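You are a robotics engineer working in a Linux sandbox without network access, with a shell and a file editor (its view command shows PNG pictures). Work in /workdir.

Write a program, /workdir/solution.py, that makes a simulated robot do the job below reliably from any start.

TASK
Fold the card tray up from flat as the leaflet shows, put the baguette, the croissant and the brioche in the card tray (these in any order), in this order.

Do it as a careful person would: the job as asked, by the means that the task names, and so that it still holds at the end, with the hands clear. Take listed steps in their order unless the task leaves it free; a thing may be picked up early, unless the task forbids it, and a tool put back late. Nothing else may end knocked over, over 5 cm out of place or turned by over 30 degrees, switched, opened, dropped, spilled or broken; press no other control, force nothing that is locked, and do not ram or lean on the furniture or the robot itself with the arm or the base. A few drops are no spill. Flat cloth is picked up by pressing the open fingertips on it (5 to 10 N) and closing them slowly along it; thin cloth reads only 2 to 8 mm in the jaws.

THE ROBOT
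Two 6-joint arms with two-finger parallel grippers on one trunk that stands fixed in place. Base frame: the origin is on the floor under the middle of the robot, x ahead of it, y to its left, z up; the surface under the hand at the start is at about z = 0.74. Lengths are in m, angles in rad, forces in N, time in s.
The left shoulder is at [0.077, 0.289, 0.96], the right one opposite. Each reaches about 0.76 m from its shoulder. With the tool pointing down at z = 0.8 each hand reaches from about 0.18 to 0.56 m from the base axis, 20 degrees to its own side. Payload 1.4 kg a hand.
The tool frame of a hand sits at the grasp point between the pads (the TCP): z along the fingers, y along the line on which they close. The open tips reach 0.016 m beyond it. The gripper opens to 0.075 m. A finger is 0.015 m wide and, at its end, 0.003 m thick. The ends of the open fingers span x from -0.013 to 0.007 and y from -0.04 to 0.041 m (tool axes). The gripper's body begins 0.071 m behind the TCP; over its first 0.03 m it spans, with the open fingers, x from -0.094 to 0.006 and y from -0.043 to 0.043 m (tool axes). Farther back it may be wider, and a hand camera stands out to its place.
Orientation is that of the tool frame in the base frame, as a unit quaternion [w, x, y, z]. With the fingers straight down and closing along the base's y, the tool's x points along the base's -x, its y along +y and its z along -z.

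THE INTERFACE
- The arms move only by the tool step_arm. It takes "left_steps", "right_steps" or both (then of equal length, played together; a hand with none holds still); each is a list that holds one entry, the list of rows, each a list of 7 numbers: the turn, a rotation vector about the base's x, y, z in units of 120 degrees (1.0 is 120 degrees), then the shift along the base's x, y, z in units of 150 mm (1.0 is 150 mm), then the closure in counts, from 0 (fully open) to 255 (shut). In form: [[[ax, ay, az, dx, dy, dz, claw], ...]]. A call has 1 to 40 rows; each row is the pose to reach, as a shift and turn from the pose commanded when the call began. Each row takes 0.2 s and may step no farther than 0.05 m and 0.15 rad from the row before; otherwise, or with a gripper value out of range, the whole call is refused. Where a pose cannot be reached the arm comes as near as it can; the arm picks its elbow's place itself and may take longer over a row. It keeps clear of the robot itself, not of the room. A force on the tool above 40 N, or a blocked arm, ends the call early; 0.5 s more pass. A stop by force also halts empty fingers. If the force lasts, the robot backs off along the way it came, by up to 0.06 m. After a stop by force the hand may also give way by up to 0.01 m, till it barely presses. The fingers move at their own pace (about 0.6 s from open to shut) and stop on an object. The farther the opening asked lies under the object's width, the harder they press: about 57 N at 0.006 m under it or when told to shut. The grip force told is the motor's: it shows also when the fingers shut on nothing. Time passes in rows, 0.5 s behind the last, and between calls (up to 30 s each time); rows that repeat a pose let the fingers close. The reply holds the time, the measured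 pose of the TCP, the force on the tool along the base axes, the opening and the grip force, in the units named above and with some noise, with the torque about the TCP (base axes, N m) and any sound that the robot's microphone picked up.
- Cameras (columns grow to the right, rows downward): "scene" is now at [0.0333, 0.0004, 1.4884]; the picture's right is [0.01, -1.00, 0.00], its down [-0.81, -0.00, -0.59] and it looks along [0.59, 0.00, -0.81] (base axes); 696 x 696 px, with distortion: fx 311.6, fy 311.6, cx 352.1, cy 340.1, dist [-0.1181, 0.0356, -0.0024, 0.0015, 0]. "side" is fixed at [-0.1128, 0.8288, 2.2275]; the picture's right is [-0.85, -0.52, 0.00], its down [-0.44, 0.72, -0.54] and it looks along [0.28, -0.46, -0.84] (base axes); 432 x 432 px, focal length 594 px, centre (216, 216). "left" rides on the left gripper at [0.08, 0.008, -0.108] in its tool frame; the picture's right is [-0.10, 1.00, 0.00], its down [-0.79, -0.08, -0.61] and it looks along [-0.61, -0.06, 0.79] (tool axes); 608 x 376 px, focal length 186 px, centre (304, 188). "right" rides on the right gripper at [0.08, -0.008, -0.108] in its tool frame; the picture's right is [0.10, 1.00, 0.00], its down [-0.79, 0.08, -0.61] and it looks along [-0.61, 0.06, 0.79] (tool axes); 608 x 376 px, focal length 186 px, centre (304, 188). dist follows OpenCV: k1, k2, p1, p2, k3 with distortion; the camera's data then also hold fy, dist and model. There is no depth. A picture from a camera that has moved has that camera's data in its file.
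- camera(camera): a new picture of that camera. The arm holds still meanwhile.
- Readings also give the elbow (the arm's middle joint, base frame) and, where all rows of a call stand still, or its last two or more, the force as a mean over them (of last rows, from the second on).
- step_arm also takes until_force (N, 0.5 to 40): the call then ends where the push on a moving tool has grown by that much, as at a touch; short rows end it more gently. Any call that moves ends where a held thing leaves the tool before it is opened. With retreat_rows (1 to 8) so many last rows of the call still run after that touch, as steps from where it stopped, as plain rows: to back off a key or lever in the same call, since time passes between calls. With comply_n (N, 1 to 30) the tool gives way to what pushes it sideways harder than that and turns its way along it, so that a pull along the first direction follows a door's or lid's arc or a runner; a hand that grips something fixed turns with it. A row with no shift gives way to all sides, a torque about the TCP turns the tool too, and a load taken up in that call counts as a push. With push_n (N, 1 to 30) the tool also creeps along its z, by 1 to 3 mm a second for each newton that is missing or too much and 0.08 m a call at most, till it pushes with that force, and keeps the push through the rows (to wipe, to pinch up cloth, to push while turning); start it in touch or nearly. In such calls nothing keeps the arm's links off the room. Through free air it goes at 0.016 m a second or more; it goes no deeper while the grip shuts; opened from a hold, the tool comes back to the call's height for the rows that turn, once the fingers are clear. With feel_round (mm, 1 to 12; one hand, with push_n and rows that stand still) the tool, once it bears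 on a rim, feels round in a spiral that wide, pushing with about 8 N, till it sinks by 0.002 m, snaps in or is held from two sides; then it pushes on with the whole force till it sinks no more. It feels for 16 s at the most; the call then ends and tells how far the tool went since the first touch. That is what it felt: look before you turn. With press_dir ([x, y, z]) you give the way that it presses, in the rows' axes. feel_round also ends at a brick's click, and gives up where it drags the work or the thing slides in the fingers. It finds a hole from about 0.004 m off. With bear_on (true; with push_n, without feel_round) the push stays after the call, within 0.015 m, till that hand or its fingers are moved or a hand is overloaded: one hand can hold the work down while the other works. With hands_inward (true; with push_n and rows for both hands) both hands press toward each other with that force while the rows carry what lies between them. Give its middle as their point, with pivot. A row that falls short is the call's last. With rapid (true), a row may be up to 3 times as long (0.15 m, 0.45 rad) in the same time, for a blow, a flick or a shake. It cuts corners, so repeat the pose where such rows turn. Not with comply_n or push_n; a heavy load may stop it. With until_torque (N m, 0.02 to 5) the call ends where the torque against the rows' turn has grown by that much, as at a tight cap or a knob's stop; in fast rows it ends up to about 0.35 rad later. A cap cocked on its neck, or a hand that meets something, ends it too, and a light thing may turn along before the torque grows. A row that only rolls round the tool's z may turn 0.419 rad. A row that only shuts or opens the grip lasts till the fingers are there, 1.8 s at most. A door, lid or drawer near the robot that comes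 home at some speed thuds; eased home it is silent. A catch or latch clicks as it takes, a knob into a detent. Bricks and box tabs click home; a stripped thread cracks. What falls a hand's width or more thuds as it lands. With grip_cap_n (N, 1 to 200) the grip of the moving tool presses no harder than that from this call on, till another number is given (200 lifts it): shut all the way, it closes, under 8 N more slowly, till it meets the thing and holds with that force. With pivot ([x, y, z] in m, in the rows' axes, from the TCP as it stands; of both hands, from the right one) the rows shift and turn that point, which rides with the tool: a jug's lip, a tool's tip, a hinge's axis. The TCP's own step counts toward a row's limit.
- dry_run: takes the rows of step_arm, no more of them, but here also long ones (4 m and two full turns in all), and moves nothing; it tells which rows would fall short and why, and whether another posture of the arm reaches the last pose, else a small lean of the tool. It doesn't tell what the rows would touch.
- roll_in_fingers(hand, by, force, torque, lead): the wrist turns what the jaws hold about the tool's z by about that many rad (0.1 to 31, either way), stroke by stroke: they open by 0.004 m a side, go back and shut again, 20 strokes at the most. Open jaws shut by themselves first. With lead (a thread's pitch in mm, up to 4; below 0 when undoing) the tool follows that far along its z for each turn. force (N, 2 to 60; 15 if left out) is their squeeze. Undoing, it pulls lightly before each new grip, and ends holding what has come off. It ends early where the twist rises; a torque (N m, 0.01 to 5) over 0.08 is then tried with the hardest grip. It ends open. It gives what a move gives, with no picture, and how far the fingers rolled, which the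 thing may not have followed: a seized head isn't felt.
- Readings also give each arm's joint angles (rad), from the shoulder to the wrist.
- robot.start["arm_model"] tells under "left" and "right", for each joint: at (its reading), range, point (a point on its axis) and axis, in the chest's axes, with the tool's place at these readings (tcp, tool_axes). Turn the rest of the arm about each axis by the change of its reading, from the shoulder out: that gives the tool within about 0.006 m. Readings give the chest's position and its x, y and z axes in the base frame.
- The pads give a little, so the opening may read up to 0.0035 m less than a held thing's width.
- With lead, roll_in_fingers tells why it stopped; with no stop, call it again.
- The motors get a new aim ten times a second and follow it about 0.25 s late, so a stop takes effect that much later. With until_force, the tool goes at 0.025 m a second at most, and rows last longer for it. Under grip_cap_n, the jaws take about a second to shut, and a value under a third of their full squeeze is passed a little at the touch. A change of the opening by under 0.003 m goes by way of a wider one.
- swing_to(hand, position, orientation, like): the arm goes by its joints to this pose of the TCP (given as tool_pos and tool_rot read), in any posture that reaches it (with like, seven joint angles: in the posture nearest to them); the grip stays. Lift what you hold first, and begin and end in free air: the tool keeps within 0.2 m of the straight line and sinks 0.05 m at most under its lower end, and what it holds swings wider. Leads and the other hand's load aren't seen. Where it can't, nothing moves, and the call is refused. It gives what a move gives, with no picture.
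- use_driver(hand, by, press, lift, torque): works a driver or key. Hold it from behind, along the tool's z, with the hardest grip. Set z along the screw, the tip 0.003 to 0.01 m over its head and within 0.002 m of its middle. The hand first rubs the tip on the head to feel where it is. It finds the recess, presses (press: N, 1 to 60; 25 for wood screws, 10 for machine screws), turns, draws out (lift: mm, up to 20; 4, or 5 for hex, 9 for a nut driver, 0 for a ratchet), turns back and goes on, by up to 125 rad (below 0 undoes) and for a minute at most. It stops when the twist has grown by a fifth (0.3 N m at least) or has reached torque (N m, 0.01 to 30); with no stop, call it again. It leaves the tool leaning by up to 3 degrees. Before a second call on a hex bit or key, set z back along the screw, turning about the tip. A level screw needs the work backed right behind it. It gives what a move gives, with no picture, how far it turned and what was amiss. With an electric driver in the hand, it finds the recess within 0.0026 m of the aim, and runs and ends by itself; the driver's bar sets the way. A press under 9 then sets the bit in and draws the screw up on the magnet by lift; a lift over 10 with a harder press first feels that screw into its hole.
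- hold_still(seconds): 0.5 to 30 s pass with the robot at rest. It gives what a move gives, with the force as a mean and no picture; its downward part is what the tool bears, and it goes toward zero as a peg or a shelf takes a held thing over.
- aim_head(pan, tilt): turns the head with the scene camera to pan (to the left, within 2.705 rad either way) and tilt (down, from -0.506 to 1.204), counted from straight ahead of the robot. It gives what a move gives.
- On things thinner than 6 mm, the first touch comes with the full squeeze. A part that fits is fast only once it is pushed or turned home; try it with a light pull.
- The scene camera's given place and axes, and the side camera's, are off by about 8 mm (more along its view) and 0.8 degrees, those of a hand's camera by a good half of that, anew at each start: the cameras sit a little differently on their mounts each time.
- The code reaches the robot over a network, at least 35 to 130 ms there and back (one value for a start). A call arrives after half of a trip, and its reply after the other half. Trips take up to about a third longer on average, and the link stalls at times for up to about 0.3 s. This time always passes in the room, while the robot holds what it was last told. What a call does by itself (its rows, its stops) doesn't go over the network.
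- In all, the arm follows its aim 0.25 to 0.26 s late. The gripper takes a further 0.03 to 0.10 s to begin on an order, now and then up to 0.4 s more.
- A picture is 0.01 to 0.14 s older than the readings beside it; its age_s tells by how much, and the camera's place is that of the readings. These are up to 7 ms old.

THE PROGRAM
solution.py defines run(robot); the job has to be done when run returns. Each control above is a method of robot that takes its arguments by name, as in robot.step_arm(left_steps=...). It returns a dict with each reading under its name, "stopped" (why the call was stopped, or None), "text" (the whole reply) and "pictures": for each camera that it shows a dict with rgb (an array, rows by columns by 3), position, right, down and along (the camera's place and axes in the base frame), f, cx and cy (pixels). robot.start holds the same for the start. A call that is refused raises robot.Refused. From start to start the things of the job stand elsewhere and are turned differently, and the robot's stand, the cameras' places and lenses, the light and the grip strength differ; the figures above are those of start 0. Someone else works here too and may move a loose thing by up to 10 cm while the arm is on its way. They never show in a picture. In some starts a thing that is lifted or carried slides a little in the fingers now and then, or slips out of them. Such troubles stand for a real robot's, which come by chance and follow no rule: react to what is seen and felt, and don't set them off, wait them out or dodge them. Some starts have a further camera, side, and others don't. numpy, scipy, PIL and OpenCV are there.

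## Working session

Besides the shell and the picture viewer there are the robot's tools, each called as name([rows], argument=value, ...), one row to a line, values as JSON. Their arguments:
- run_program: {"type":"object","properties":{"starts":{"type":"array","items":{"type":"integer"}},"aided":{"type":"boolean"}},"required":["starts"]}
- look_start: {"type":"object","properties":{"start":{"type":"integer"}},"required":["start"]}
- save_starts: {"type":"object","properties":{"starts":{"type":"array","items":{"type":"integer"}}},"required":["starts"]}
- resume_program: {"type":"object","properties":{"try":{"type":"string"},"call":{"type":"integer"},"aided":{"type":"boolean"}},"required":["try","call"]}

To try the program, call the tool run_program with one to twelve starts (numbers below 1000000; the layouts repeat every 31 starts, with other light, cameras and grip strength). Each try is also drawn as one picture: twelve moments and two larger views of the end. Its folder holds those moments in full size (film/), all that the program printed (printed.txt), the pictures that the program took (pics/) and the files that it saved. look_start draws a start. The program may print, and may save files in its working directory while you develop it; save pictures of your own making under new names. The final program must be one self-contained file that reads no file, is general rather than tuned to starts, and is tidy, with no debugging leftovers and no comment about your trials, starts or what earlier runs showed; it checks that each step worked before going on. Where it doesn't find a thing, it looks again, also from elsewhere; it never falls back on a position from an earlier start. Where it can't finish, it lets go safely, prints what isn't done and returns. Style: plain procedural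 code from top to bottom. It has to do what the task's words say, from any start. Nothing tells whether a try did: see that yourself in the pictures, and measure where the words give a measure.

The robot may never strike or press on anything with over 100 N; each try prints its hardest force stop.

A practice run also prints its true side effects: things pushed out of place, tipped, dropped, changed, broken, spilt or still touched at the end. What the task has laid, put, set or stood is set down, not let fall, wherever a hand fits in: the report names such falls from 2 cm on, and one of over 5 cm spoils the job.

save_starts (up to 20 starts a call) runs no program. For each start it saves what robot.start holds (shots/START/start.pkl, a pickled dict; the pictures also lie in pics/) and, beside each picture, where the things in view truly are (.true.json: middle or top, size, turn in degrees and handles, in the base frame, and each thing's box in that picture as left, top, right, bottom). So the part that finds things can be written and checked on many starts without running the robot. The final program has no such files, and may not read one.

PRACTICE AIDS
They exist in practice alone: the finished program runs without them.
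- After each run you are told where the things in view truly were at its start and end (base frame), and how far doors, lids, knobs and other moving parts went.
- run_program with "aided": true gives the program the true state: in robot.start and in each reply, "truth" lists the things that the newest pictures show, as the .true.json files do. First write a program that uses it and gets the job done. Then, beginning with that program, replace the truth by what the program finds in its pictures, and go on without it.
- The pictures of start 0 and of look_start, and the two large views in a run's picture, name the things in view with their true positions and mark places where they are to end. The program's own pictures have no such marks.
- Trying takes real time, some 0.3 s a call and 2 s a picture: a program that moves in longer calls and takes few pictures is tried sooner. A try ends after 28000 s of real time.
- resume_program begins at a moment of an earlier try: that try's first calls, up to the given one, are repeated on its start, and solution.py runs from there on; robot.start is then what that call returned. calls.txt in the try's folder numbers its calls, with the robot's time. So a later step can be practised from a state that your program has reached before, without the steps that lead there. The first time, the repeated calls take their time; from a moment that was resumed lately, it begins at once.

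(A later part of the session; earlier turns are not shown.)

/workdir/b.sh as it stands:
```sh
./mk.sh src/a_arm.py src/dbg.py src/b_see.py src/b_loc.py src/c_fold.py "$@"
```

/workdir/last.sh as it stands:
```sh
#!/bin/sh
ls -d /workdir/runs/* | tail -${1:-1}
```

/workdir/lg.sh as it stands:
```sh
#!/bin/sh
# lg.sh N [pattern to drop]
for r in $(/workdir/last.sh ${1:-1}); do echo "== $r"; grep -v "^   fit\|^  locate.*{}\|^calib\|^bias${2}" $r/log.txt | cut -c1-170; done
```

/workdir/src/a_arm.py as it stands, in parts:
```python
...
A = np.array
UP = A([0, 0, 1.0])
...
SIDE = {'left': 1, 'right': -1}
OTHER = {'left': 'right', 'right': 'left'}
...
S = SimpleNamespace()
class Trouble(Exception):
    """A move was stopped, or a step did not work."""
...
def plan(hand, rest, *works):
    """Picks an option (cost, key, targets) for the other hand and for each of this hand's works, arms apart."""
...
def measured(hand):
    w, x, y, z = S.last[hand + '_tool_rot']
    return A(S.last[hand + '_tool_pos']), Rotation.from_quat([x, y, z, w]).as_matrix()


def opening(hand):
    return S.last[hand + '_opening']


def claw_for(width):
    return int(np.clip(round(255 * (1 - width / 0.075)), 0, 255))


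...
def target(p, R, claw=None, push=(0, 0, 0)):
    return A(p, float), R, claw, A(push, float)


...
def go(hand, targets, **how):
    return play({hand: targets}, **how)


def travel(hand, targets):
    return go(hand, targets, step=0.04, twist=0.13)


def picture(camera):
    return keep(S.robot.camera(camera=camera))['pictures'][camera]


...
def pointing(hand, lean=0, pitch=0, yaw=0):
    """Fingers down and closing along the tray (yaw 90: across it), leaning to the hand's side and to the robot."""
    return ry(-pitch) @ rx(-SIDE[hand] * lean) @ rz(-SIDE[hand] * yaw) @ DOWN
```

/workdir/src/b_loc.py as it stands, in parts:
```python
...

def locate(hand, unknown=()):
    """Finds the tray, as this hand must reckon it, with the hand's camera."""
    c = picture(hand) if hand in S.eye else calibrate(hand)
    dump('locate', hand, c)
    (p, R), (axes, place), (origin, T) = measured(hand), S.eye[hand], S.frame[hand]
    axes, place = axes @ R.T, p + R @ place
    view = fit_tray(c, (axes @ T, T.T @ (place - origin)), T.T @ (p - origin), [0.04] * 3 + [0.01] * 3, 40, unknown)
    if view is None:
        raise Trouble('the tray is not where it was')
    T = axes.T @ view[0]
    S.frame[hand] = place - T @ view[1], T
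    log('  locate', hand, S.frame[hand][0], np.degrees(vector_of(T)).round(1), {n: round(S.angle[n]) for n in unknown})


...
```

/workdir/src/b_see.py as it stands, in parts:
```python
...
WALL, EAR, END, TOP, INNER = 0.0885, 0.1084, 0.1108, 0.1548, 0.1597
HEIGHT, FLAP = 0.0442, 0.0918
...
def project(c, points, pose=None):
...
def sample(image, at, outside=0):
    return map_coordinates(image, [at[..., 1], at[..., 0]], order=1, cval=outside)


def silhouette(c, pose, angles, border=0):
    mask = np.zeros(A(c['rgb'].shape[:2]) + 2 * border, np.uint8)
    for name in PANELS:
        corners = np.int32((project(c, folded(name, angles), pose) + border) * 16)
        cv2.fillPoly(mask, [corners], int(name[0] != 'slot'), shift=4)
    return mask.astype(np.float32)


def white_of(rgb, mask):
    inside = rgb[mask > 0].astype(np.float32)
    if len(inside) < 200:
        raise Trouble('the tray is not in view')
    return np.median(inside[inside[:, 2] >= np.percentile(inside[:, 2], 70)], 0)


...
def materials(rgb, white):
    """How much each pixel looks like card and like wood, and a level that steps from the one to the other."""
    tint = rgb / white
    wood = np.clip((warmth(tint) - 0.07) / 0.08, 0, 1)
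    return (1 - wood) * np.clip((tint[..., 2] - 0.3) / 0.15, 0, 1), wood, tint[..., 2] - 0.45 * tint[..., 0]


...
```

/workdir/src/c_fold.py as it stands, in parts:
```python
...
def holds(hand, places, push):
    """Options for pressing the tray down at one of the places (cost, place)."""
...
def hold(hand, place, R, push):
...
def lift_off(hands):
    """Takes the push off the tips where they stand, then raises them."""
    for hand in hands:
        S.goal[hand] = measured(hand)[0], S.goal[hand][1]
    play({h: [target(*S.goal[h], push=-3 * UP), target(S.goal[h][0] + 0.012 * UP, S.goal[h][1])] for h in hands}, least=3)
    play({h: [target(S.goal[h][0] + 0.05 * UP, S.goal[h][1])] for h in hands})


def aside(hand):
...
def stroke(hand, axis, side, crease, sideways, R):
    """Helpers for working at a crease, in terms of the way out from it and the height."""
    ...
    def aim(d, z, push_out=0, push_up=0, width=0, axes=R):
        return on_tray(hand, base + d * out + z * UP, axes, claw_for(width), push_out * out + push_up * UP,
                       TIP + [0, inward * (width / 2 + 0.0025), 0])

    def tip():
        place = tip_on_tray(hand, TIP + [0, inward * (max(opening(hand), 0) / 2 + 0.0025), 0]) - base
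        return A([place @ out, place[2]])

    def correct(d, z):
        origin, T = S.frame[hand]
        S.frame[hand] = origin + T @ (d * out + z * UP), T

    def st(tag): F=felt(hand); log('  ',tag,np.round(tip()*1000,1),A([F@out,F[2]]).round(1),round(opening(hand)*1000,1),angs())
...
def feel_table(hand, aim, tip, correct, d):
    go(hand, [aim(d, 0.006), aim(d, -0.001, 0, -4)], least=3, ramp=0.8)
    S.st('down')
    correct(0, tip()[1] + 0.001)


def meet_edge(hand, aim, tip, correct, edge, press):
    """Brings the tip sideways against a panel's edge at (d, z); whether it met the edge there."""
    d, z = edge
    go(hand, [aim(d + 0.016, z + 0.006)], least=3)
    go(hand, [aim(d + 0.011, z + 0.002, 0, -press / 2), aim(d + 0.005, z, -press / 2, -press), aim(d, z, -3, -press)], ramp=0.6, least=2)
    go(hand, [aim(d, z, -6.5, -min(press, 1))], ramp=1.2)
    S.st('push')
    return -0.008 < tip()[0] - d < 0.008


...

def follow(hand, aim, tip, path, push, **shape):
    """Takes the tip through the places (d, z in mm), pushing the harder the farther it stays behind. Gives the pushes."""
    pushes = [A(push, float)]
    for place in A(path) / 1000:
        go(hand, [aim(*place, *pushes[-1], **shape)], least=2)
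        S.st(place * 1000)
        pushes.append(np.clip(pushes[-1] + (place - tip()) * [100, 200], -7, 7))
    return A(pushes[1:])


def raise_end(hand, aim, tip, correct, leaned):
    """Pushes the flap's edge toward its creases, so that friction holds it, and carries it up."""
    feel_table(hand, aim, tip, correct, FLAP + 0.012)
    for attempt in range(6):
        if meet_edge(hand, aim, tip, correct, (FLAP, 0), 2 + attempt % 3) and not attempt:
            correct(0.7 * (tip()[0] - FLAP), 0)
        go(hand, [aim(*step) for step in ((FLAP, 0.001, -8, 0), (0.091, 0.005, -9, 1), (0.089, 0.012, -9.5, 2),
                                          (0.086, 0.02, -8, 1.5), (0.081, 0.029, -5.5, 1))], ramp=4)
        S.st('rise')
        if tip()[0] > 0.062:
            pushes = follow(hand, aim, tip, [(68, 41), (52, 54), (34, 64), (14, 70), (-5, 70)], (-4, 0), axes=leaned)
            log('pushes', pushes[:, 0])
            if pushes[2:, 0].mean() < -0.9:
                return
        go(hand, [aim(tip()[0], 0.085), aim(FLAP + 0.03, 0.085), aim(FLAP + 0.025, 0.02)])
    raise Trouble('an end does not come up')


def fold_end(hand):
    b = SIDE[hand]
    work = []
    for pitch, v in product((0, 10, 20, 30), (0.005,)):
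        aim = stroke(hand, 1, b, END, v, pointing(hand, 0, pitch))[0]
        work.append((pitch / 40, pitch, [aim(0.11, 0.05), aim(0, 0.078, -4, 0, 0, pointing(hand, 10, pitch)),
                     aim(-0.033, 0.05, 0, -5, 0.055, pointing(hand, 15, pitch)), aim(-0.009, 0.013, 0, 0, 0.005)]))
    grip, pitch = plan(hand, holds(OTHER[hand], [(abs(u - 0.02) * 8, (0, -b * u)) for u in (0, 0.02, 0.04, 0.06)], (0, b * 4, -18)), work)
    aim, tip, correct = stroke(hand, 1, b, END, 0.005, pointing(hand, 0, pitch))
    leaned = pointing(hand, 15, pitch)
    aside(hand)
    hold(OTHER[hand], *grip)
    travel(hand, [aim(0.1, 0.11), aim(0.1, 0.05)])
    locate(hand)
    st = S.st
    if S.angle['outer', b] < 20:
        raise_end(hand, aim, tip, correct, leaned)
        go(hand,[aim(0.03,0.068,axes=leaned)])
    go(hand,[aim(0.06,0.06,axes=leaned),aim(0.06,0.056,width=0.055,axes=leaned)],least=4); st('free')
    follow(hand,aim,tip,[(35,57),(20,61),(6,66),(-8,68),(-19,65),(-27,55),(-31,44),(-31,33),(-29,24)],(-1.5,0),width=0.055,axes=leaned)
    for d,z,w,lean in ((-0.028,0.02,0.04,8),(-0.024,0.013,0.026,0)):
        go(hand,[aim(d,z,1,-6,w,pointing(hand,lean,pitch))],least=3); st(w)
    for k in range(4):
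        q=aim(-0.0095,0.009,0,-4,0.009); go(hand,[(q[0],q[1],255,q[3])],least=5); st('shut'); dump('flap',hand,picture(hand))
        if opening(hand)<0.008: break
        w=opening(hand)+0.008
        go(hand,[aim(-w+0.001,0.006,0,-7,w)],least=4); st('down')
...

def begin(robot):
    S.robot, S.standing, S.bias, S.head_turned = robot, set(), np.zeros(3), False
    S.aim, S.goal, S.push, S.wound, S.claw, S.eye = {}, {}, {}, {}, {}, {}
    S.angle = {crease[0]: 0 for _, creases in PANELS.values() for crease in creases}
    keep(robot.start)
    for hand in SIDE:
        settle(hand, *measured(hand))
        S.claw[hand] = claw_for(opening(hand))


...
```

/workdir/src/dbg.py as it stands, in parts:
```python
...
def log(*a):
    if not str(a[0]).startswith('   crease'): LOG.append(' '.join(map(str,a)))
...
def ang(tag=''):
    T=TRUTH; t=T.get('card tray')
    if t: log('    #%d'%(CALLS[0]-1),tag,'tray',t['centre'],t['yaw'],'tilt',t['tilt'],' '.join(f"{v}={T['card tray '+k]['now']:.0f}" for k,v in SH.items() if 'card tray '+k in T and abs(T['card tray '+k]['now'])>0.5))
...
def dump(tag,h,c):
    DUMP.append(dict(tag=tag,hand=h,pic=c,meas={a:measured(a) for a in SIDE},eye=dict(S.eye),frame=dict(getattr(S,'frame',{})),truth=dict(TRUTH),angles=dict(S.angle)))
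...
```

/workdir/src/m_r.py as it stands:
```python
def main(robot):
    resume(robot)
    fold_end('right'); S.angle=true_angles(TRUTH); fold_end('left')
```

```bash
cd /workdir; python3 - <<'E'
s=open('src/c_fold.py').read()
a=s.index('def follow('); b=s.index('def fold_end(hand):')
new='''def follow(hand, aim, tip, path, push, **shape):
    """Takes the tip through the places (d, z in mm), pushing the harder the farther it stays behind."""
    for place in A(path) / 1000:
        go(hand, [aim(*place, *push, **shape)], least=2)
        S.st(place * 1000)
        push = np.clip(push + (place - tip()) * [100, 200], -7, 7)


def raise_end(hand, aim, tip, correct, leaned):
    """Kinks the flap by pushing on its edge, then gets the finger behind the raised edge and carries it up."""
    feel_table(hand, aim, tip, correct, FLAP + 0.012)
    for attempt in range(6):
        if meet_edge(hand, aim, tip, correct, (FLAP, 0), 2 + attempt % 3) and not attempt:
            correct(0.7 * (tip()[0] - FLAP), 0)
        go(hand, [aim(*step) for step in ((FLAP, 0.001, -8, 0), (0.091, 0.005, -9, 1), (0.089, 0.012, -9.5, 2), (0.086, 0.02, -9, 1),
                                          (0.081, 0.028, -8, 0), (0.072, 0.036, -6, -1), (0.064, 0.04, -3.5, -1))], ramp=4)
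        S.st('rise')
        go(hand, [aim(tip()[0], 0.055), aim(FLAP + 0.018, 0.055), aim(FLAP + 0.018, 0.004), aim(FLAP + 0.01, 0.003, axes=leaned)])
        S.st('free')
        follow(hand, aim, tip, [(89, 3), (83, 10), (76, 22), (66, 37), (51, 51), (33, 62), (13, 68), (-6, 68)], (-2.5, 0), axes=leaned)
        go(hand, [aim(0.03, 0.068, axes=leaned), aim(0.07, 0.065, axes=leaned)])
        S.st('free')
        if covered(hand, [(v, SIDE[hand] * (END + 0.083), 0) for v in np.linspace(-0.07, -0.03, 9)]) < 0.5:
            return
        go(hand, [aim(FLAP + 0.03, 0.06), aim(FLAP + 0.02, 0.02)])
    raise Trouble('an end does not come up')


'''
s=s[:a]+new+s[b:]
s=s.replace("        go(hand,[aim(0.03,0.068,axes=leaned)])\n","")
open('src/c_fold.py','w').write(s)
s=open('src/b_see.py').read()
a=s.index('def locate(')
s=s[:a]+'''def eye_pose(hand):
    """The hand camera's pose in the tray frame."""
    (p, R), (axes, place), (origin, T) = measured(hand), S.eye[hand], S.frame[hand]
    return axes @ R.T @ T, T.T @ (p + R @ place - origin)


def covered(hand, places):
    """The share of these places of the tray frame at which the hand's camera sees card."""
    c, pose = picture(hand), eye_pose(hand)
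    dump('covered', hand, c)
    card = materials(c['rgb'], white_of(c['rgb'], silhouette(c, pose, S.angle)))[0]
    log('  covered', sample(card, project(c, places, pose)).round(1))
    return sample(card, project(c, places, pose)).mean()


'''+s[a:]
open('src/b_see.py','w').write(s)
E
./b.sh src/m_r.py
```

```text
Traceback (most recent call last):
  File "<stdin>", line 36, in <module>
ValueError: substring not found
```

resume_program(try="047_start1", call=187, aided=true)

```text
start 1: the program crashed; ended at 359 s after 37 calls; force stops 0; side effects: card tray is still touched; picture: runs/049_start1/film.png
truly, at the start (base frame, m): card tray middle [0.413, 0.098, 0.741], turned -84.0 degrees; baguette middle [0.496, -0.276, 0.77], turned -59.0 degrees; card tray inside top [0.417, 0.098, 0.742], turned -84.0 degrees; croissant middle [0.587, -0.426, 0.771], turned -59.0 degrees; brioche middle [0.515, -0.365, 0.78], turned -59.0 degrees; card tray front wall middle [0.303, 0.086, 0.741], turned to 0.0 degrees (shut 90.0, open 0.0); card tray right front ear middle [0.32, -0.061, 0.741], turned to 0.0 degrees (shut 90.0, open 0.0); card tray right outer wall middle [0.427, -0.035, 0.741], turned to 0.0 degrees (shut 90.0, open 0.0); card tray right wall top middle [0.43, -0.059, 0.741], turned to 0.0 degrees (shut 90.0, open 0.0); card tray right inner wall middle [0.432, -0.083, 0.741], turned to 0.0 degrees (shut 90.0, open 0.0); card tray left front ear middle [0.289, 0.233, 0.741], turned to 0.0 degrees (shut 90.0, open 0.0); card tray left outer wall middle [0.4, 0.23, 0.741], turned to 0.0 degrees (shut 90.0, open 0.0); card tray left wall top middle [0.397, 0.254, 0.741], turned to 0.0 degrees (shut 90.0, open 0.0); card tray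 back wall middle [0.523, 0.109, 0.741], turned to 0.0 degrees (shut 90.0, open 0.0); card tray right back ear middle [0.537, -0.038, 0.741], turned to 0.0 degrees (shut 90.0, open 0.0); card tray left inner wall middle [0.394, 0.278, 0.741], turned to 0.0 degrees (shut 90.0, open 0.0)
truly, at the end (base frame, m): card tray middle [0.389, 0.105, 0.741], turned -91.0 degrees; baguette middle [0.496, -0.276, 0.77], turned -59.0 degrees; card tray inside top [0.393, 0.105, 0.742], turned -91.0 degrees; croissant middle [0.587, -0.426, 0.771], turned -59.0 degrees; brioche middle [0.515, -0.365, 0.78], turned -59.0 degrees; card tray right inner wall middle [0.388, -0.076, 0.741], turned to -0.1 degrees (shut 90.0, open 0.0); card tray left front ear middle [0.339, 0.215, 0.765], turned to 88.4 degrees (shut 90.0, open 0.0); card tray right wall top middle [0.388, -0.052, 0.741], turned to -0.2 degrees (shut 90.0, open 0.0); card tray left outer wall middle [0.39, 0.238, 0.741], turned to 0.0 degrees (shut 90.0, open 0.0); card tray left back ear middle [0.447, 0.214, 0.773], turned to 89.5 degrees (shut 90.0, open 0.0); card tray right outer wall middle [0.388, -0.028, 0.741], turned to 0.2 degrees (shut 90.0, open 0.0); card tray front wall middle [0.299, 0.106, 0.763], turned to 84.3 degrees (shut 90.0, open 0.0); card tray right front ear middle [0.337, -0.01, 0.765], turned to 79.5 degrees (shut 90.0, open 0.0); card tray right back ear middle [0.446, -0.007, 0.773], turned to 85.1 degrees (shut 90.0, open 0.0); card tray left wall top middle [0.391, 0.263, 0.741], turned to 0.2 degrees (shut 90.0, open 0.0); card tray back wall middle [0.485, 0.104, 0.762], turned to 71.9 degrees (shut 90.0, open 0.0)
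truly, parts that move: card tray front wall turns from 90 (shut) to 0 (open) degrees: 0 at the start, 0 to 84.3 on the way, 84.3 at the end; card tray right front ear turns from 90 (shut) to 0 (open) degrees: 0 at the start, 0 to 79.5 on the way, 79.5 at the end; card tray right outer wall turns from 90 (shut) to 0 (open) degrees: 0 at the start, 0 to 0.2 on the way, 0.2 at the end; card tray right wall top turns from 90 (shut) to 0 (open) degrees: 0 at the start, -0.2 to 0.1 on the way, -0.2 at the end; card tray right inner wall turns from 90 (shut) to 0 (open) degrees: 0 at the start, -0.1 to 0 on the way, -0.1 at the end; card tray left front ear turns from 90 (shut) to 0 (open) degrees: 0 at the start, 0 to 88.5 on the way, 88.4 at the end; card tray left outer wall turns from 90 (shut) to 0 (open) degrees: 0 at the start, 0 to 0 on the way, 0 at the end; card tray left wall top turns from 90 (shut) to 0 (open) degrees: 0 at the start, 0 to 0.2 on the way, 0.2 at the end
Traceback (most recent call last):
  File "solution.py", line 1064, in run
    try: main(robot)
         ~~~~^^^^^^^
  File "solution.py", line 1069, in main
    fold_end('right'); S.angle=true_angles(TRUTH); fold_end('left')
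    ~~~~~~~~^^^^^^^^^
  File "solution.py", line 1038, in fold_end
    raise_end(hand, aim, tip, correct, leaned)
    ~~~~~~~~~^^^^^^^^^^^^^^^^^^^^^^^^^^^^^^^^^
  File "solution.py", line 1016, in raise_end
    if covered(hand, [(v, SIDE[hand] * (END + 0.083), 0) for v in np.linspace(-0.07, -0.03, 9)]) < 0.5:
       ^^^^^^^
NameError: name 'covered' is not defined. Did you mean: 'reversed'?
```

```bash
cd /workdir; ./lg.sh 1
```

```text
== /workdir/runs/049_start1
    #3 resumed tray [0.389, 0.106, 0.741] -91.0 tilt 0 F=84 B=72 RFe=80 RBe=85 LFe=88 LBe=90 Li=1
plan -0.21 [0.    0.04  0.001] [-25.   0.   0.] [0]
hold [-3.  40.   1.5] [-0.5, 3.4, 16.8]
   down [105.4   0.4] [-0.  -6.5] 0.0 F=84 B=72 RFe=80 RBe=85 LFe=88 LBe=90
   push [88.3  0.4] [-4.6 -0.9] 0.0 
   rise [41.  45.3] [-0.1 -1.8] 0.0 
   free [106.1  -1.6] [-0.4  1.7] 0.0 
   [89.  3.] [81.9  6.9] [-0.7 -0.8] 0.0 
   [83. 10.] [78.1 11.1] [-0.3  0.2] 0.0 
   [76. 22.] [73.1 16.4] [0.4 2.1] 0.0 
   [66. 37.] [61. 36.] [0.5 1.7] 0.0 
   [51. 51.] [47.4 47.1] [0.8 1.2] 0.0 
   [33. 62.] [30.  63.4] [0.5 0.7] 0.0 
   [13. 68.] [11.6 72.3] [ 0.1 -0.9] 0.0 
   [-6. 68.] [-5.4 69.1] [ 0.3 -0.5] 0.0 
   free [72. 60.] [0.3 2.3] 0.0 
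```

```bash
cd /workdir; python3 - <<'E'
s=open('src/b_loc.py').read()
a=s.index('def locate(')
s=s[:a]+'''def eye_pose(hand):
    """The hand camera's pose in the tray frame."""
    (p, R), (axes, place), (origin, T) = measured(hand), S.eye[hand], S.frame[hand]
    return axes @ R.T @ T, T.T @ (p + R @ place - origin)


def covered(hand, places):
    """The share of these places of the tray frame at which the hand's camera sees card."""
    c, pose = picture(hand), eye_pose(hand)
    dump('covered', hand, c)
    card = materials(c['rgb'], white_of(c['rgb'], silhouette(c, pose, S.angle)))[0]
    log('  covered', sample(card, project(c, places, pose)).round(1))
    return sample(card, project(c, places, pose)).mean()


'''+s[a:]
open('src/b_loc.py','w').write(s)
s=open('src/c_fold.py').read()
s=s.replace("""aim(d, z, -3, -press)], ramp=0.6, least=2)
    go(hand, [aim(d, z, -6.5, -min(press, 1))], ramp=1.2)""","""aim(d, z, -2.5 - press / 2, -press)], ramp=0.6, least=2)
    S.st('meet')
    go(hand, [aim(d, z, -6 - press / 2, -press)], ramp=1.2)""")
s=s.replace("(FLAP, 0), 2 + attempt % 3)","(FLAP, -0.001), 4 + attempt % 3)")
s=s.replace("((FLAP, 0.001, -8, 0), (0.091","((FLAP, -0.001, -9, -2), (FLAP, 0.001, -9, 0), (0.091")
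open('src/c_fold.py','w').write(s)
E
./b.sh src/m_r.py && grep -c "def covered" solution.py
```

```text
1
```

resume_program(try="047_start1", call=187, aided=true)

```text
start 1: the program ran to its end; ended at 443 s after 104 calls; force stops 0; side effects: none; picture: runs/050_start1/film.png
truly, at the start (base frame, m): card tray middle [0.413, 0.098, 0.741], turned -84.0 degrees; baguette middle [0.496, -0.276, 0.77], turned -59.0 degrees; card tray inside top [0.417, 0.098, 0.742], turned -84.0 degrees; croissant middle [0.587, -0.426, 0.771], turned -59.0 degrees; brioche middle [0.515, -0.365, 0.78], turned -59.0 degrees; card tray front wall middle [0.303, 0.086, 0.741], turned to 0.0 degrees (shut 90.0, open 0.0); card tray right front ear middle [0.32, -0.061, 0.741], turned to 0.0 degrees (shut 90.0, open 0.0); card tray right outer wall middle [0.427, -0.035, 0.741], turned to 0.0 degrees (shut 90.0, open 0.0); card tray right wall top middle [0.43, -0.059, 0.741], turned to 0.0 degrees (shut 90.0, open 0.0); card tray right inner wall middle [0.432, -0.083, 0.741], turned to 0.0 degrees (shut 90.0, open 0.0); card tray left front ear middle [0.289, 0.233, 0.741], turned to 0.0 degrees (shut 90.0, open 0.0); card tray left outer wall middle [0.4, 0.23, 0.741], turned to 0.0 degrees (shut 90.0, open 0.0); card tray left wall top middle [0.397, 0.254, 0.741], turned to 0.0 degrees (shut 90.0, open 0.0); card tray back wall middle [0.523, 0.109, 0.741], turned to 0.0 degrees (shut 90.0, open 0.0); card tray right back ear middle [0.537, -0.038, 0.741], turned to 0.0 degrees (shut 90.0, open 0.0); card tray left inner wall middle [0.394, 0.278, 0.741], turned to 0.0 degrees (shut 90.0, open 0.0)
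truly, at the end (base frame, m): card tray middle [0.389, 0.104, 0.741], turned -90.0 degrees; baguette middle [0.496, -0.276, 0.77], turned -59.0 degrees; card tray inside top [0.393, 0.104, 0.742], turned -90.0 degrees; croissant middle [0.587, -0.426, 0.771], turned -59.0 degrees; brioche middle [0.515, -0.365, 0.78], turned -59.0 degrees; card tray right inner wall middle [0.389, -0.014, 0.804], turned to 13.3 degrees (shut 90.0, open 0.0); card tray right wall top middle [0.388, -0.026, 0.783], turned to 43.0 degrees (shut 90.0, open 0.0); card tray right front ear middle [0.33, 0.002, 0.773], turned to 98.5 degrees (shut 90.0, open 0.0); card tray right outer wall middle [0.389, -0.016, 0.761], turned to 63.5 degrees (shut 90.0, open 0.0); card tray right back ear middle [0.448, 0.0, 0.775], turned to 97.0 degrees (shut 90.0, open 0.0); card tray front wall middle [0.293, 0.105, 0.762], turned to 70.8 degrees (shut 90.0, open 0.0); card tray back wall middle [0.486, 0.104, 0.761], turned to 67.7 degrees (shut 90.0, open 0.0); card tray left inner wall middle [0.389, 0.217, 0.805], turned to 8.0 degrees (shut 90.0, open 0.0); card tray left wall top middle [0.39, 0.229, 0.784], turned to 44.6 degrees (shut 90.0, open 0.0); card tray left outer wall middle [0.39, 0.223, 0.762], turned to 69.4 degrees (shut 90.0, open 0.0); card tray left front ear middle [0.331, 0.207, 0.773], turned to 98.4 degrees (shut 90.0, open 0.0)
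truly, parts that move: card tray front wall turns from 90 (shut) to 0 (open) degrees: 0 at the start, 0 to 84.3 on the way, 70.8 at the end; card tray right front ear turns from 90 (shut) to 0 (open) degrees: 0 at the start, 0 to 171.7 on the way, 98.5 at the end; card tray right outer wall turns from 90 (shut) to 0 (open) degrees: 0 at the start, 0 to 124.5 on the way, 63.5 at the end; card tray right wall top turns from 90 (shut) to 0 (open) degrees: 0 at the start, 0 to 74.5 on the way, 43 at the end; card tray right inner wall turns from 90 (shut) to 0 (open) degrees: 0 at the start, -0.1 to 30.7 on the way, 13.3 at the end; card tray left front ear turns from 90 (shut) to 0 (open) degrees: 0 at the start, 0 to 172 on the way, 98.4 at the end; card tray left outer wall turns from 90 (shut) to 0 (open) degrees: 0 at the start, 0 to 124.3 on the way, 69.4 at the end; card tray left wall top turns from 90 (shut) to 0 (open) degrees: 0 at the start, 0 to 84.1 on the way, 44.6 at the end
```

```bash
cd /workdir; ./lg.sh 1
```

```text
== /workdir/runs/050_start1
    #3 resumed tray [0.389, 0.106, 0.741] -91.0 tilt 0 F=84 B=72 RFe=80 RBe=85 LFe=88 LBe=90 Li=1
plan -0.21 [0.    0.04  0.001] [-25.   0.   0.] [0]
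hold [-3.4 39.7  1.5] [2.6, 3.1, 16.9]
   down [105.3   0.6] [ 0.  -5.9] 0.0 F=84 B=72 RFe=80 RBe=85 LFe=88 LBe=90
   meet [92.1  0.3] [-4.4 -4.1] 0.0 
   push [88.3  0.8] [-6.3 -4.7] 0.0 
   rise [65.2 44.2] [-4.  -2.8] 0.0 Rt=39 Ri=29
   free [107.3  -1.8] [-0.6  2.3] 0.0 Rt=15 Ri=10
   [89.  3.] [84.6  7.1] [-1.4 -1.5] 0.0 
   [83. 10.] [83.5 10.5] [-1.4 -0.8] 0.0 Rt=18 Ri=12
   [76. 22.] [79.  18.5] [-1.6 -0.3] 0.0 Rt=24 Ri=16
   [66. 37.] [65.3 36.6] [-1.3  0.8] 0.0 Ro=7 Rt=34 Ri=23
   [51. 51.] [49.4 51.1] [-1.4 -0.8] 0.0 Ro=19 Rt=39 Ri=26
   [33. 62.] [29.2 65.9] [-1.1 -1.4] 0.0 Ro=40
   [13. 68.] [11.8 69.6] [-1.2 -1.9] 0.0 F=82 RFe=84 Ro=61 Rt=34 Ri=21
   [-6. 68.] [-9.8 69.4] [-0.8 -1.5] 0.0 RFe=88 RBe=92 Ro=82 Rt=32 Ri=20
   free [71.7 60.3] [0.3 2.4] 0.0 RFe=80 RBe=85 Ro=38 Rt=18 Ri=11
  covered [0. 0. 0. 0. 0. 0. 0. 0. 0.]
   free [60.9 50.5] [0.7 3. ] 54.9 
   [35. 57.] [30.7 62.3] [-0.4 -1. ] 54.9 RFe=82 Ro=53 Rt=23 Ri=14
   [20. 61.] [19.6 62.3] [-0.6 -1.4] 54.9 RFe=84 Ro=63
   [ 6. 66.] [ 6.7 65.4] [-0.8 -1.6] 54.9 RFe=87 Ro=75
   [-8. 68.] [-6.  65.8] [-1.  -1.6] 54.9 RFe=89 RBe=92 Ro=86
   [-19.  65.] [-14.6  64.8] [-1.5 -2.3] 54.7 RFe=101 RBe=100 Ro=92 Rt=26
   [-27.  55.] [-26.7  58.3] [-2.4 -3.2] 54.7 F=77 RFe=131 RBe=121 Ro=100 Rt=34 Ri=20
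   [-31.  44.] [-36.1  52.2] [-2.  -4.1] 54.9 F=74 RFe=145 RBe=141 Ro=110
   [-31.  33.] [-36.3  48.2] [-1.8 -8.3] 55.1 B=75 RFe=150 RBe=150 Ro=112 Ri=28
   [-29.  24.] [-37.3  46.5] [ -1.7 -14.1] 55.1 F=76 RFe=152 RBe=152 Ri=31
   0.04 [-38.   47.7] [  0.3 -16.1] 40.3 B=76 RFe=153 RBe=153
   0.026 [-37.   48.9] [  1.2 -17.5] 26.4 RFe=155 RBe=155 Rt=37 Ri=28
   shut [-29.1  40.7] [  2.2 -10.7] 0.0 F=68 B=70 RFe=172 RBe=172 Ro=124 Rt=72 Ri=11
   open [-52.6  44.1] [  4.3 -10.4] 24.5 
   up [-14.2  74. ] [0.8 3.1] 25.0 F=71 RFe=101 RBe=100 Ro=85 Rt=41 Ri=14
    #58  tray [0.389, 0.105, 0.741] -90.0 tilt 0 F=71 B=70 RFe=99 RBe=100 LFe=88 LBe=90 Ro=70 Rt=38 Ri=13
plan -0.21 [ 0.    -0.04   0.001] [25.  0.  0.] [0]
hold [ -0.2 -39.9   0.7] [-2.2, -5.3, 16.8]
   down [103.6  -0.6] [ 0.3 -6.2] 0.0 RFe=99 RBe=98 Ro=48 Rt=74 Ri=25
   meet [103.1  -0.7] [-7.3 -6.3] 0.0 
   push [102.4  -0.7] [-10.6  -6. ] 0.0 
   rise [65.6 39.9] [-4.3  1.5] 0.0 Lt=38 Li=23
   free [103.9   4.8] [-0.6  0. ] 0.0 Lt=14 Li=6
   [89.  3.] [83.6  3.5] [-1.8  0.1] 0.0 
   [83. 10.] [81.7  8.2] [-1.9  0.7] 0.0 Lt=18 Li=8
   [76. 22.] [75.5 20. ] [-1.9  1.5] 0.0 Lo=2 Lt=26 Li=13
   [66. 37.] [65.1 36.1] [-1.8  2. ] 0.0 Lo=11 Lt=31 Li=16
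   [51. 51.] [49.7 49.9] [-1.5  2.9] 0.0 Lo=21 Lt=37 Li=19
   [33. 62.] [32.1 62.2] [-1.5  2.8] 0.0 Lo=36 Lt=39
   [13. 68.] [12.6 69.6] [-1.6  1.9] 0.0 Lo=57 Lt=35 Li=17
   [-6. 68.] [-6.8 69.5] [-1.2 -1.8] 0.0 Lo=77 Lt=30 Li=14
   free [70.9 66.6] [ 0.2 -0.5] 0.0 Lo=36 Lt=18 Li=8
  covered [0. 0. 0. 0. 0. 0. 0. 0. 0.]
   free [60.7 57. ] [ 0.3 -0.5] 54.7 
   [35. 57.] [31.  54.7] [-0.9  1.2] 54.7 Lo=49 Lt=24 Li=11
   [20. 61.] [16.7 60.7] [-0.3  2.6] 54.7 Lo=64
   [ 6. 66.] [ 4.7 64.7] [-0.4  2.4] 54.6 Lo=75 Lt=23
   [-8. 68.] [-9.2 67.3] [-0.5  2.1] 54.7 LFe=92 LBe=92 Lo=86
   [-19.  65.] [-18.   65.7] [-1.  -2.3] 54.7 F=72 LFe=98 LBe=100 Lo=92 Lt=24
   [-27.  55.] [-28.2  60.4] [-1.8 -3.8] 54.7 LFe=120 LBe=116 Lo=99 Lt=30 Li=13
   [-31.  44.] [-35.   52.5] [-1.1 -7.2] 54.9 LFe=131 LBe=128 Lo=104 Lt=41 Li=18
   [-31.  33.] [-37.4  47.4] [ -0.1 -10.8] 55.1 F=74 LFe=143 LBe=143 Lo=108 Lt=44 Li=21
   [-29.  24.] [-37.9  46.2] [ -0.1 -17.5] 55.1 LFe=146 LBe=146
   0.04 [-39.7  45.9] [  1.  -20.8] 40.5 F=76 LFe=148 LBe=148 Lt=47
   0.026 [-39.4  45.4] [  2.2 -23.3] 25.7 LFe=149 LBe=149 Li=20
   shut [-31.1  35.1] [  3.8 -19.1] 0.0 F=68 LFe=172 LBe=172 Lo=124 Lt=81 Li=3
   open [-55.2  38.8] [  6.3 -15.7] 24.1 RBe=97 Lt=84 Li=-1
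   up [-15.1  75.8] [0.3 3.7] 25.0 F=71 LFe=100 LBe=100 Lo=78 Lt=47 Li=8
    #104  tray [0.389, 0.104, 0.741] -90.0 tilt 0 F=71 B=68 RFe=98 RBe=97 LFe=98 LBe=100 Ro=64 Rt=43 Ri=13 Lo=69 Lt=45 Li=8
```

```bash
cd /workdir; python3 - <<'E'
s=open('src/c_fold.py').read()
a=s.index('def follow('); b=s.index('def begin(robot):')
new='''def follow(hand, aim, tip, path, push, axes):
    """Takes the tip through the steps (d, z, opening in mm), pushing the harder the farther it stays behind."""
    for d, z, width in A(path) / 1000:
        go(hand, [aim(d, z, *push, width, axes)], least=2)
        S.st((round(d * 1000), round(z * 1000)))
        push = np.clip(push + ([d, z] - tip()) * [100, 200], -7, 7)


def kink_flap(hand, aim, tip, correct):
    """Pushes the flap's edge toward its creases till the inner wall buckles up, and lets it go again."""
    feel_table(hand, aim, tip, correct, FLAP + 0.012)
    for attempt in range(6):
        meet_edge(hand, aim, tip, correct, (FLAP, -0.001), 3 + attempt % 3)
        go(hand, [aim(*step) for step in ((FLAP, -0.001, -9, -2), (FLAP, 0.001, -9, 0), (0.091, 0.005, -9, 1), (0.089, 0.012, -9.5, 2),
                                          (0.086, 0.02, -9, 1), (0.081, 0.028, -7, 0), (0.074, 0.034, -5, -1))], ramp=4)
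        S.st('rise')
        held = tip()[0] > 0.06 and tip()[1] > 0.025
        go(hand, [aim(tip()[0], 0.05), aim(FLAP + 0.018, 0.05), aim(FLAP + 0.018, 0.008)])
        S.st('free')
        if held:
            return
    raise Trouble('an end does not come up')


def fold_end(hand):
    b = SIDE[hand]
    work = []
    for pitch, v in product((0, 10, 20, 30), (0.005,)):
        aim = stroke(hand, 1, b, END, v, pointing(hand, 0, pitch))[0]
        work.append((pitch / 40, pitch, [aim(0.11, 0.05), aim(0, 0.06, -3, 0, 0.03, pointing(hand, 15, pitch)),
                     aim(-0.033, 0.04, 0, -5, 0.055, pointing(hand, 15, pitch)), aim(-0.009, 0.01, 0, 0, 0.005)]))
    grip, pitch = plan(hand, holds(OTHER[hand], [(abs(u - 0.02) * 8, (0, -b * u)) for u in (0, 0.02, 0.04, 0.06)], (0, b * 4, -18)), work)
    aim, tip, correct = stroke(hand, 1, b, END, 0.005, pointing(hand, 0, pitch))
    leaned = pointing(hand, 15, pitch)
    aside(hand)
    hold(OTHER[hand], *grip)
    travel(hand, [aim(0.1, 0.11), aim(0.1, 0.05)])
    locate(hand)
    st = S.st
    if S.angle['outer', b] < 20:
        kink_flap(hand, aim, tip, correct)
    go(hand, [aim(FLAP + 0.01, 0.003, axes=leaned)])
    follow(hand,aim,tip,[(89,3,0),(85,13,0),(78,24,0),(68,31,0),(57,32,0),(46,31,0),(36,41,10),(24,49,20),(10,54,30),(-4,55,40),(-16,51,50),(-25,43,55),(-28,33,55),(-27,24,55)],(-2,0),leaned)
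    dump('flap',hand,picture(hand))
    for d,z,w,lean in ((-0.028,0.02,0.04,8),(-0.024,0.013,0.026,0)):
        go(hand,[aim(d,z,1,-6,w,pointing(hand,lean,pitch))],least=3); st(w)
    for k in range(4):
        q=aim(-0.0095,0.009,0,-4,0.009); go(hand,[(q[0],q[1],255,q[3])],least=5); st('shut'); dump('flap',hand,picture(hand))
        if opening(hand)<0.008: break
        w=opening(hand)+0.008
        go(hand,[aim(-w+0.001,0.006,0,-7,w)],least=4); st('down')
    go(hand,[(q[0],q[1],claw_for(0.025),q[3]*0)],least=3); st('open')
    go(hand,[target(q[0]+0.07*UP,q[1])]); st('up'); aside(hand); lift_off([OTHER[hand]]); dump('locate',OTHER[hand],picture(OTHER[hand]))
    S.angle.update({(name, b): 90 for name in ('outer', 'top', 'inner')}); ang()


'''
s=s[:a]+new+s[b:]
open('src/c_fold.py','w').write(s)
E
./b.sh src/m_r.py && echo ok
```

```text
ok
```

resume_program(try="047_start1", call=187, aided=true)

```text
start 1: the program ran to its end; ended at 428 s after 96 calls; force stops 0; side effects: none; picture: runs/051_start1/film.png
truly, at the start (base frame, m): card tray middle [0.413, 0.098, 0.741], turned -84.0 degrees; baguette middle [0.496, -0.276, 0.77], turned -59.0 degrees; card tray inside top [0.417, 0.098, 0.742], turned -84.0 degrees; croissant middle [0.587, -0.426, 0.771], turned -59.0 degrees; brioche middle [0.515, -0.365, 0.78], turned -59.0 degrees; card tray front wall middle [0.303, 0.086, 0.741], turned to 0.0 degrees (shut 90.0, open 0.0); card tray right front ear middle [0.32, -0.061, 0.741], turned to 0.0 degrees (shut 90.0, open 0.0); card tray right outer wall middle [0.427, -0.035, 0.741], turned to 0.0 degrees (shut 90.0, open 0.0); card tray right wall top middle [0.43, -0.059, 0.741], turned to 0.0 degrees (shut 90.0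, open 0.0); card tray right inner wall middle [0.432, -0.083, 0.741], turned to 0.0 degrees (shut 90.0, open 0.0); card tray left front ear middle [0.289, 0.233, 0.741], turned to 0.0 degrees (shut 90.0, open 0.0); card tray left outer wall middle [0.4, 0.23, 0.741], turned to 0.0 degrees (shut 90.0, open 0.0); card tray left wall top middle [0.397, 0.254, 0.741], turned to 0.0 degrees (shut 90.0, open 0.0); card tray back wall middle [0.523, 0.109, 0.741], turned to 0.0 degrees (shut 90.0, open 0.0); card tray right back ear middle [0.537, -0.038, 0.741], turned to 0.0 degrees (shut 90.0, open 0.0); card tray left inner wall middle [0.394, 0.278, 0.741], turned to 0.0 degrees (shut 90.0, open 0.0)
truly, at the end (base frame, m): card tray middle [0.389, 0.107, 0.741], turned -90.0 degrees; baguette middle [0.496, -0.276, 0.77], turned -59.0 degrees; card tray inside top [0.393, 0.107, 0.742], turned -90.0 degrees; croissant middle [0.587, -0.426, 0.771], turned -59.0 degrees; brioche middle [0.515, -0.365, 0.78], turned -59.0 degrees; card tray right front ear middle [0.336, -0.008, 0.766], turned to 79.0 degrees (shut 90.0, open 0.0); card tray right back ear middle [0.446, -0.005, 0.774], turned to 84.8 degrees (shut 90.0, open 0.0); card tray right outer wall middle [0.388, -0.026, 0.741], turned to 0.8 degrees (shut 90.0, open 0.0); card tray front wall middle [0.298, 0.108, 0.763], turned to 83.3 degrees (shut 90.0, open 0.0); card tray back wall middle [0.485, 0.107, 0.762], turned to 70.5 degrees (shut 90.0, open 0.0); card tray right wall top middle [0.388, -0.05, 0.742], turned to 6.4 degrees (shut 90.0, open 0.0); card tray left inner wall middle [0.39, 0.257, 0.767], turned to 19.3 degrees (shut 90.0, open 0.0); card tray right inner wall middle [0.388, -0.074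, 0.745], turned to 1.5 degrees (shut 90.0, open 0.0); card tray left wall top middle [0.39, 0.262, 0.744], turned to 84.7 degrees (shut 90.0, open 0.0); card tray left front ear middle [0.339, 0.217, 0.766], turned to 88.6 degrees (shut 90.0, open 0.0); card tray left outer wall middle [0.39, 0.24, 0.741], turned to 1.0 degrees (shut 90.0, open 0.0)
truly, parts that move: card tray front wall turns from 90 (shut) to 0 (open) degrees: 0 at the start, 0 to 84.3 on the way, 83.3 at the end; card tray right front ear turns from 90 (shut) to 0 (open) degrees: 0 at the start, 0 to 79.5 on the way, 79 at the end; card tray right outer wall turns from 90 (shut) to 0 (open) degrees: 0 at the start, 0 to 3 on the way, 0.8 at the end; card tray right wall top turns from 90 (shut) to 0 (open) degrees: 0 at the start, 0 to 23.6 on the way, 6.4 at the end; card tray right inner wall turns from 90 (shut) to 0 (open) degrees: 0 at the start, -0.1 to 16.1 on the way, 1.5 at the end; card tray left front ear turns from 90 (shut) to 0 (open) degrees: 0 at the start, 0 to 99.3 on the way, 88.6 at the end; card tray left outer wall turns from 90 (shut) to 0 (open) degrees: 0 at the start, 0 to 13.5 on the way, 1 at the end; card tray left wall top turns from 90 (shut) to 0 (open) degrees: 0 at the start, 0 to 158.2 on the way, 84.7 at the end
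```

```bash
cd /workdir; ./lg.sh 1
```

```text
== /workdir/runs/051_start1
    #3 resumed tray [0.389, 0.106, 0.741] -91.0 tilt 0 F=84 B=72 RFe=80 RBe=85 LFe=88 LBe=90 Li=1
plan -0.21 [0.    0.04  0.001] [-25.   0.   0.] [0]
hold [-3.1 40.1  1.4] [0.8, 3.7, 16.7]
   down [105.8   0.3] [-0.2 -6.4] 0.0 F=84 B=72 RFe=80 RBe=85 LFe=88 LBe=90
   meet [88.3  0.3] [-3.2 -2.7] 0.0 
   push [88.5  0.3] [-5.8 -3.6] 0.0 
   rise [77.7 34. ] [-5.5 -1.9] 0.0 Ro=3 Rt=24 Ri=16
   free [113.6   6.5] [-0.2 -1.6] 0.0 Ro=0 Rt=6 Ri=2
   (89, 3) [86.6  5.2] [-1.1 -1.1] 0.0 
   (85, 13) [80.1 10.3] [0.4 2.1] 0.0 
   (78, 24) [74.  21.5] [0.6 2.7] 0.0 
   (68, 31) [63.6 28.3] [0.6 1.3] 0.0 
   (57, 32) [54.3 34.3] [-0.  -0.3] 0.0 
   (46, 31) [44.6 34.7] [-0.4 -1.4] 0.0 
   (36, 41) [35.2 41. ] [0.4 1.3] 10.0 
   (24, 49) [25.6 47.6] [-0.1 -0.3] 20.1 
   (10, 54) [10.1 56.5] [-0.3 -0.8] 29.9 
   (-4, 55) [-3.8 55.4] [-0.  -0.6] 39.9 
   (-16, 51) [-16.5  51.8] [-0.3 -0.9] 50.0 
   (-25, 43) [-25.   42.9] [-0.7 -1.4] 55.1 
   (-28, 33) [-28.   33.8] [-1. -2.] 55.1 
   (-27, 24) [-25.   23.2] [-0.5 -1.3] 55.1 
   0.04 [-17.8  10.1] [-0.  -3.8] 39.9 
   0.026 [-8.3  6.9] [-0.4 -4.8] 25.8 
   shut [-3.6  7.5] [-0.6 -2.8] 0.0 RBe=89
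   open [-24.3   8. ] [-0.1  0.5] 25.0 RBe=85
   up [-13.5  73.9] [0.4 3.1] 25.0 
    #54  tray [0.389, 0.105, 0.741] -90.0 tilt 0 F=83 B=72 RFe=79 RBe=85 LFe=88 LBe=90 Rt=6 Ri=2
plan -0.21 [ 0.    -0.04   0.001] [25.  0.  0.] [0]
hold [ -1.2 -41.7   1.6] [2.6, -2.5, 18.0]
   down [103.7  -0.9] [ 0.4 -6. ] 0.0 
   meet [102.2  -1.3] [-6.7 -4.6] 0.0 
   push [88.7 -0.8] [-7.4 -3.7] 0.0 
   rise [76.3 34. ] [-5.9  1.8] 0.0 Lo=4 Lt=24 Li=16
   free [111.5   7.1] [ 0.2 -1.8] 0.0 Lo=1 Lt=7 Li=2
   (89, 3) [86.9  1.4] [-1.9  0.7] 0.0 
   (85, 13) [85.1 11.9] [-2.1  1.4] 0.0 Lo=3 Lt=11 Li=5
   (78, 24) [81.4 22.6] [-2.9  1.8] 0.0 Lo=5 Lt=16 Li=9
   (68, 31) [73.7 33.1] [-4.   0.4] 0.0 Lt=25 Li=16
   (57, 32) [62.5 35.1] [-5.1 -2.8] 0.0 Lo=-0 Lt=48
   (46, 31) [43.5 33.7] [-3.9 -3.7] 0.0 Lo=3 Lt=73 Li=13
   (36, 41) [34.4 37.4] [-1.6  0.2] 9.9 Lo=10 Lt=86
   (24, 49) [22.2 46. ] [-1.4  1. ] 19.7 Lo=14 Lt=97 Li=11
   (10, 54) [ 5.9 53.2] [-0.6  2.3] 29.8 Lo=5 Lt=86 Li=9
   (-4, 55) [-6.9 54.5] [-1.2 -0.8] 39.9 Lt=90
   (-16, 51) [-19.   55.1] [-1.7 -3.9] 50.0 Lo=4 Lt=95
   (-25, 43) [-25.7  46.1] [-1.7 -4.1] 55.1 Lo=1 Lt=104 Li=11
   (-28, 33) [-28.2  37.8] [-2.1 -5.7] 55.1 Lt=116
   (-27, 24) [-31.8  28.6] [-0.8 -3.7] 54.9 Lt=143
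   0.04 [-25.3  14.8] [ 0.8 -3.8] 39.8 LFe=95 LBe=95 Lt=156
   0.026 [-17.7   8.7] [ 0.  -3.6] 25.7 LFe=99 LBe=98 Lt=158
   shut [-3.1 11.1] [ 0.2 -7.8] 0.3 B=70 LFe=94 LBe=90 Lt=134 Li=38
   open [-19.4   6.6] [ 0.3 -0.5] 25.3 LFe=99 LBe=98 Lt=143 Li=34
   up [-15.4  75.3] [0.3 4.3] 25.3 LFe=89 LBe=90 Lt=85 Li=19
    #96  tray [0.389, 0.107, 0.741] -90.0 tilt 0 F=83 B=70 RFe=79 RBe=85 LFe=89 LBe=90 Ro=1 Rt=6 Ri=2 Lo=1 Lt=85 Li=19
```

```bash
cd /workdir; python3 - <<'E'
s=open('src/c_fold.py').read()
s=s.replace("(0.081, 0.028, -7, 0), (0.074, 0.034, -5, -1))], ramp=4)","(0.081, 0.028, -8, 0), (0.072, 0.036, -6, -1), (0.064, 0.04, -4, -1))], ramp=4)")
s=s.replace("held = tip()[0] > 0.06 and tip()[1] > 0.025","held = tip()[0] > 0.052")
s=s.replace("aim(tip()[0], 0.05), aim(FLAP + 0.018, 0.05)","aim(tip()[0], 0.055), aim(FLAP + 0.018, 0.055)")
a=s.index("[(89,3,0)"); b=s.index("],(-2,0)")
s=s[:a]+"[(89,2,0),(83,10,0),(76,22,0),(66,36,0),(50,49,0),(32,59,8),(11,62,20),(-7,58,32),(-20,51,44),(-26,42,55),(-29,31,55),(-27,23,55)"+s[b:]
open('src/c_fold.py','w').write(s)
E
./b.sh src/m_r.py && echo ok
```

```text
ok
```

resume_program(try="047_start1", call=187, aided=true)

```text
start 1: the program ran to its end; ended at 425 s after 92 calls; force stops 0; side effects: none; picture: runs/052_start1/film.png
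truly, at the start (base frame, m): card tray middle [0.413, 0.098, 0.741], turned -84.0 degrees; baguette middle [0.496, -0.276, 0.77], turned -59.0 degrees; card tray inside top [0.417, 0.098, 0.742], turned -84.0 degrees; croissant middle [0.587, -0.426, 0.771], turned -59.0 degrees; brioche middle [0.515, -0.365, 0.78], turned -59.0 degrees; card tray front wall middle [0.303, 0.086, 0.741], turned to 0.0 degrees (shut 90.0, open 0.0); card tray right front ear middle [0.32, -0.061, 0.741], turned to 0.0 degrees (shut 90.0, open 0.0); card tray right outer wall middle [0.427, -0.035, 0.741], turned to 0.0 degrees (shut 90.0, open 0.0); card tray right wall top middle [0.43, -0.059, 0.741], turned to 0.0 degrees (shut 90.0, open 0.0); card tray right inner wall middle [0.432, -0.083, 0.741], turned to 0.0 degrees (shut 90.0, open 0.0); card tray left front ear middle [0.289, 0.233, 0.741], turned to 0.0 degrees (shut 90.0, open 0.0); card tray left outer wall middle [0.4, 0.23, 0.741], turned to 0.0 degrees (shut 90.0, open 0.0); card tray left wall top middle [0.397, 0.254, 0.741], turned to 0.0 degrees (shut 90.0, open 0.0); card tray back wall middle [0.523, 0.109, 0.741], turned to 0.0 degrees (shut 90.0, open 0.0); card tray right back ear middle [0.537, -0.038, 0.741], turned to 0.0 degrees (shut 90.0, open 0.0); card tray left inner wall middle [0.394, 0.278, 0.741], turned to 0.0 degrees (shut 90.0, open 0.0)
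truly, at the end (base frame, m): card tray middle [0.389, 0.105, 0.741], turned -90.0 degrees; baguette middle [0.496, -0.276, 0.77], turned -59.0 degrees; card tray inside top [0.393, 0.105, 0.742], turned -90.0 degrees; croissant middle [0.587, -0.426, 0.771], turned -59.0 degrees; brioche middle [0.515, -0.365, 0.78], turned -59.0 degrees; card tray right inner wall middle [0.388, -0.018, 0.789], turned to 58.0 degrees (shut 90.0, open 0.0); card tray right front ear middle [0.337, -0.007, 0.764], turned to 84.3 degrees (shut 90.0, open 0.0); card tray right outer wall middle [0.388, -0.021, 0.757], turned to 44.9 degrees (shut 90.0, open 0.0); card tray right back ear middle [0.44, -0.007, 0.767], turned to 85.0 degrees (shut 90.0, open 0.0); card tray right wall top middle [0.388, -0.037, 0.775], turned to 44.5 degrees (shut 90.0, open 0.0); card tray front wall middle [0.299, 0.106, 0.763], turned to 86.0 degrees (shut 90.0, open 0.0); card tray back wall middle [0.481, 0.105, 0.763], turned to 81.3 degrees (shut 90.0, open 0.0); card tray left wall top middle [0.39, 0.244, 0.777], turned to 54.0 degrees (shut 90.0, open 0.0); card tray left inner wall middle [0.39, 0.223, 0.787], turned to 54.6 degrees (shut 90.0, open 0.0); card tray left outer wall middle [0.39, 0.23, 0.758], turned to 50.5 degrees (shut 90.0, open 0.0); card tray left front ear middle [0.339, 0.215, 0.764], turned to 88.6 degrees (shut 90.0, open 0.0)
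truly, parts that move: card tray front wall turns from 90 (shut) to 0 (open) degrees: 0 at the start, 0 to 86.1 on the way, 86 at the end; card tray right front ear turns from 90 (shut) to 0 (open) degrees: 0 at the start, 0 to 89.7 on the way, 84.3 at the end; card tray right outer wall turns from 90 (shut) to 0 (open) degrees: 0 at the start, 0 to 89.8 on the way, 44.9 at the end; card tray right wall top turns from 90 (shut) to 0 (open) degrees: 0 at the start, 0 to 88.4 on the way, 44.5 at the end; card tray right inner wall turns from 90 (shut) to 0 (open) degrees: 0 at the start, -0.1 to 111 on the way, 58 at the end; card tray left front ear turns from 90 (shut) to 0 (open) degrees: 0 at the start, 0 to 89.7 on the way, 88.6 at the end; card tray left outer wall turns from 90 (shut) to 0 (open) degrees: 0 at the start, 0 to 90 on the way, 50.5 at the end; card tray left wall top turns from 90 (shut) to 0 (open) degrees: 0 at the start, 0 to 101.8 on the way, 54 at the end
```

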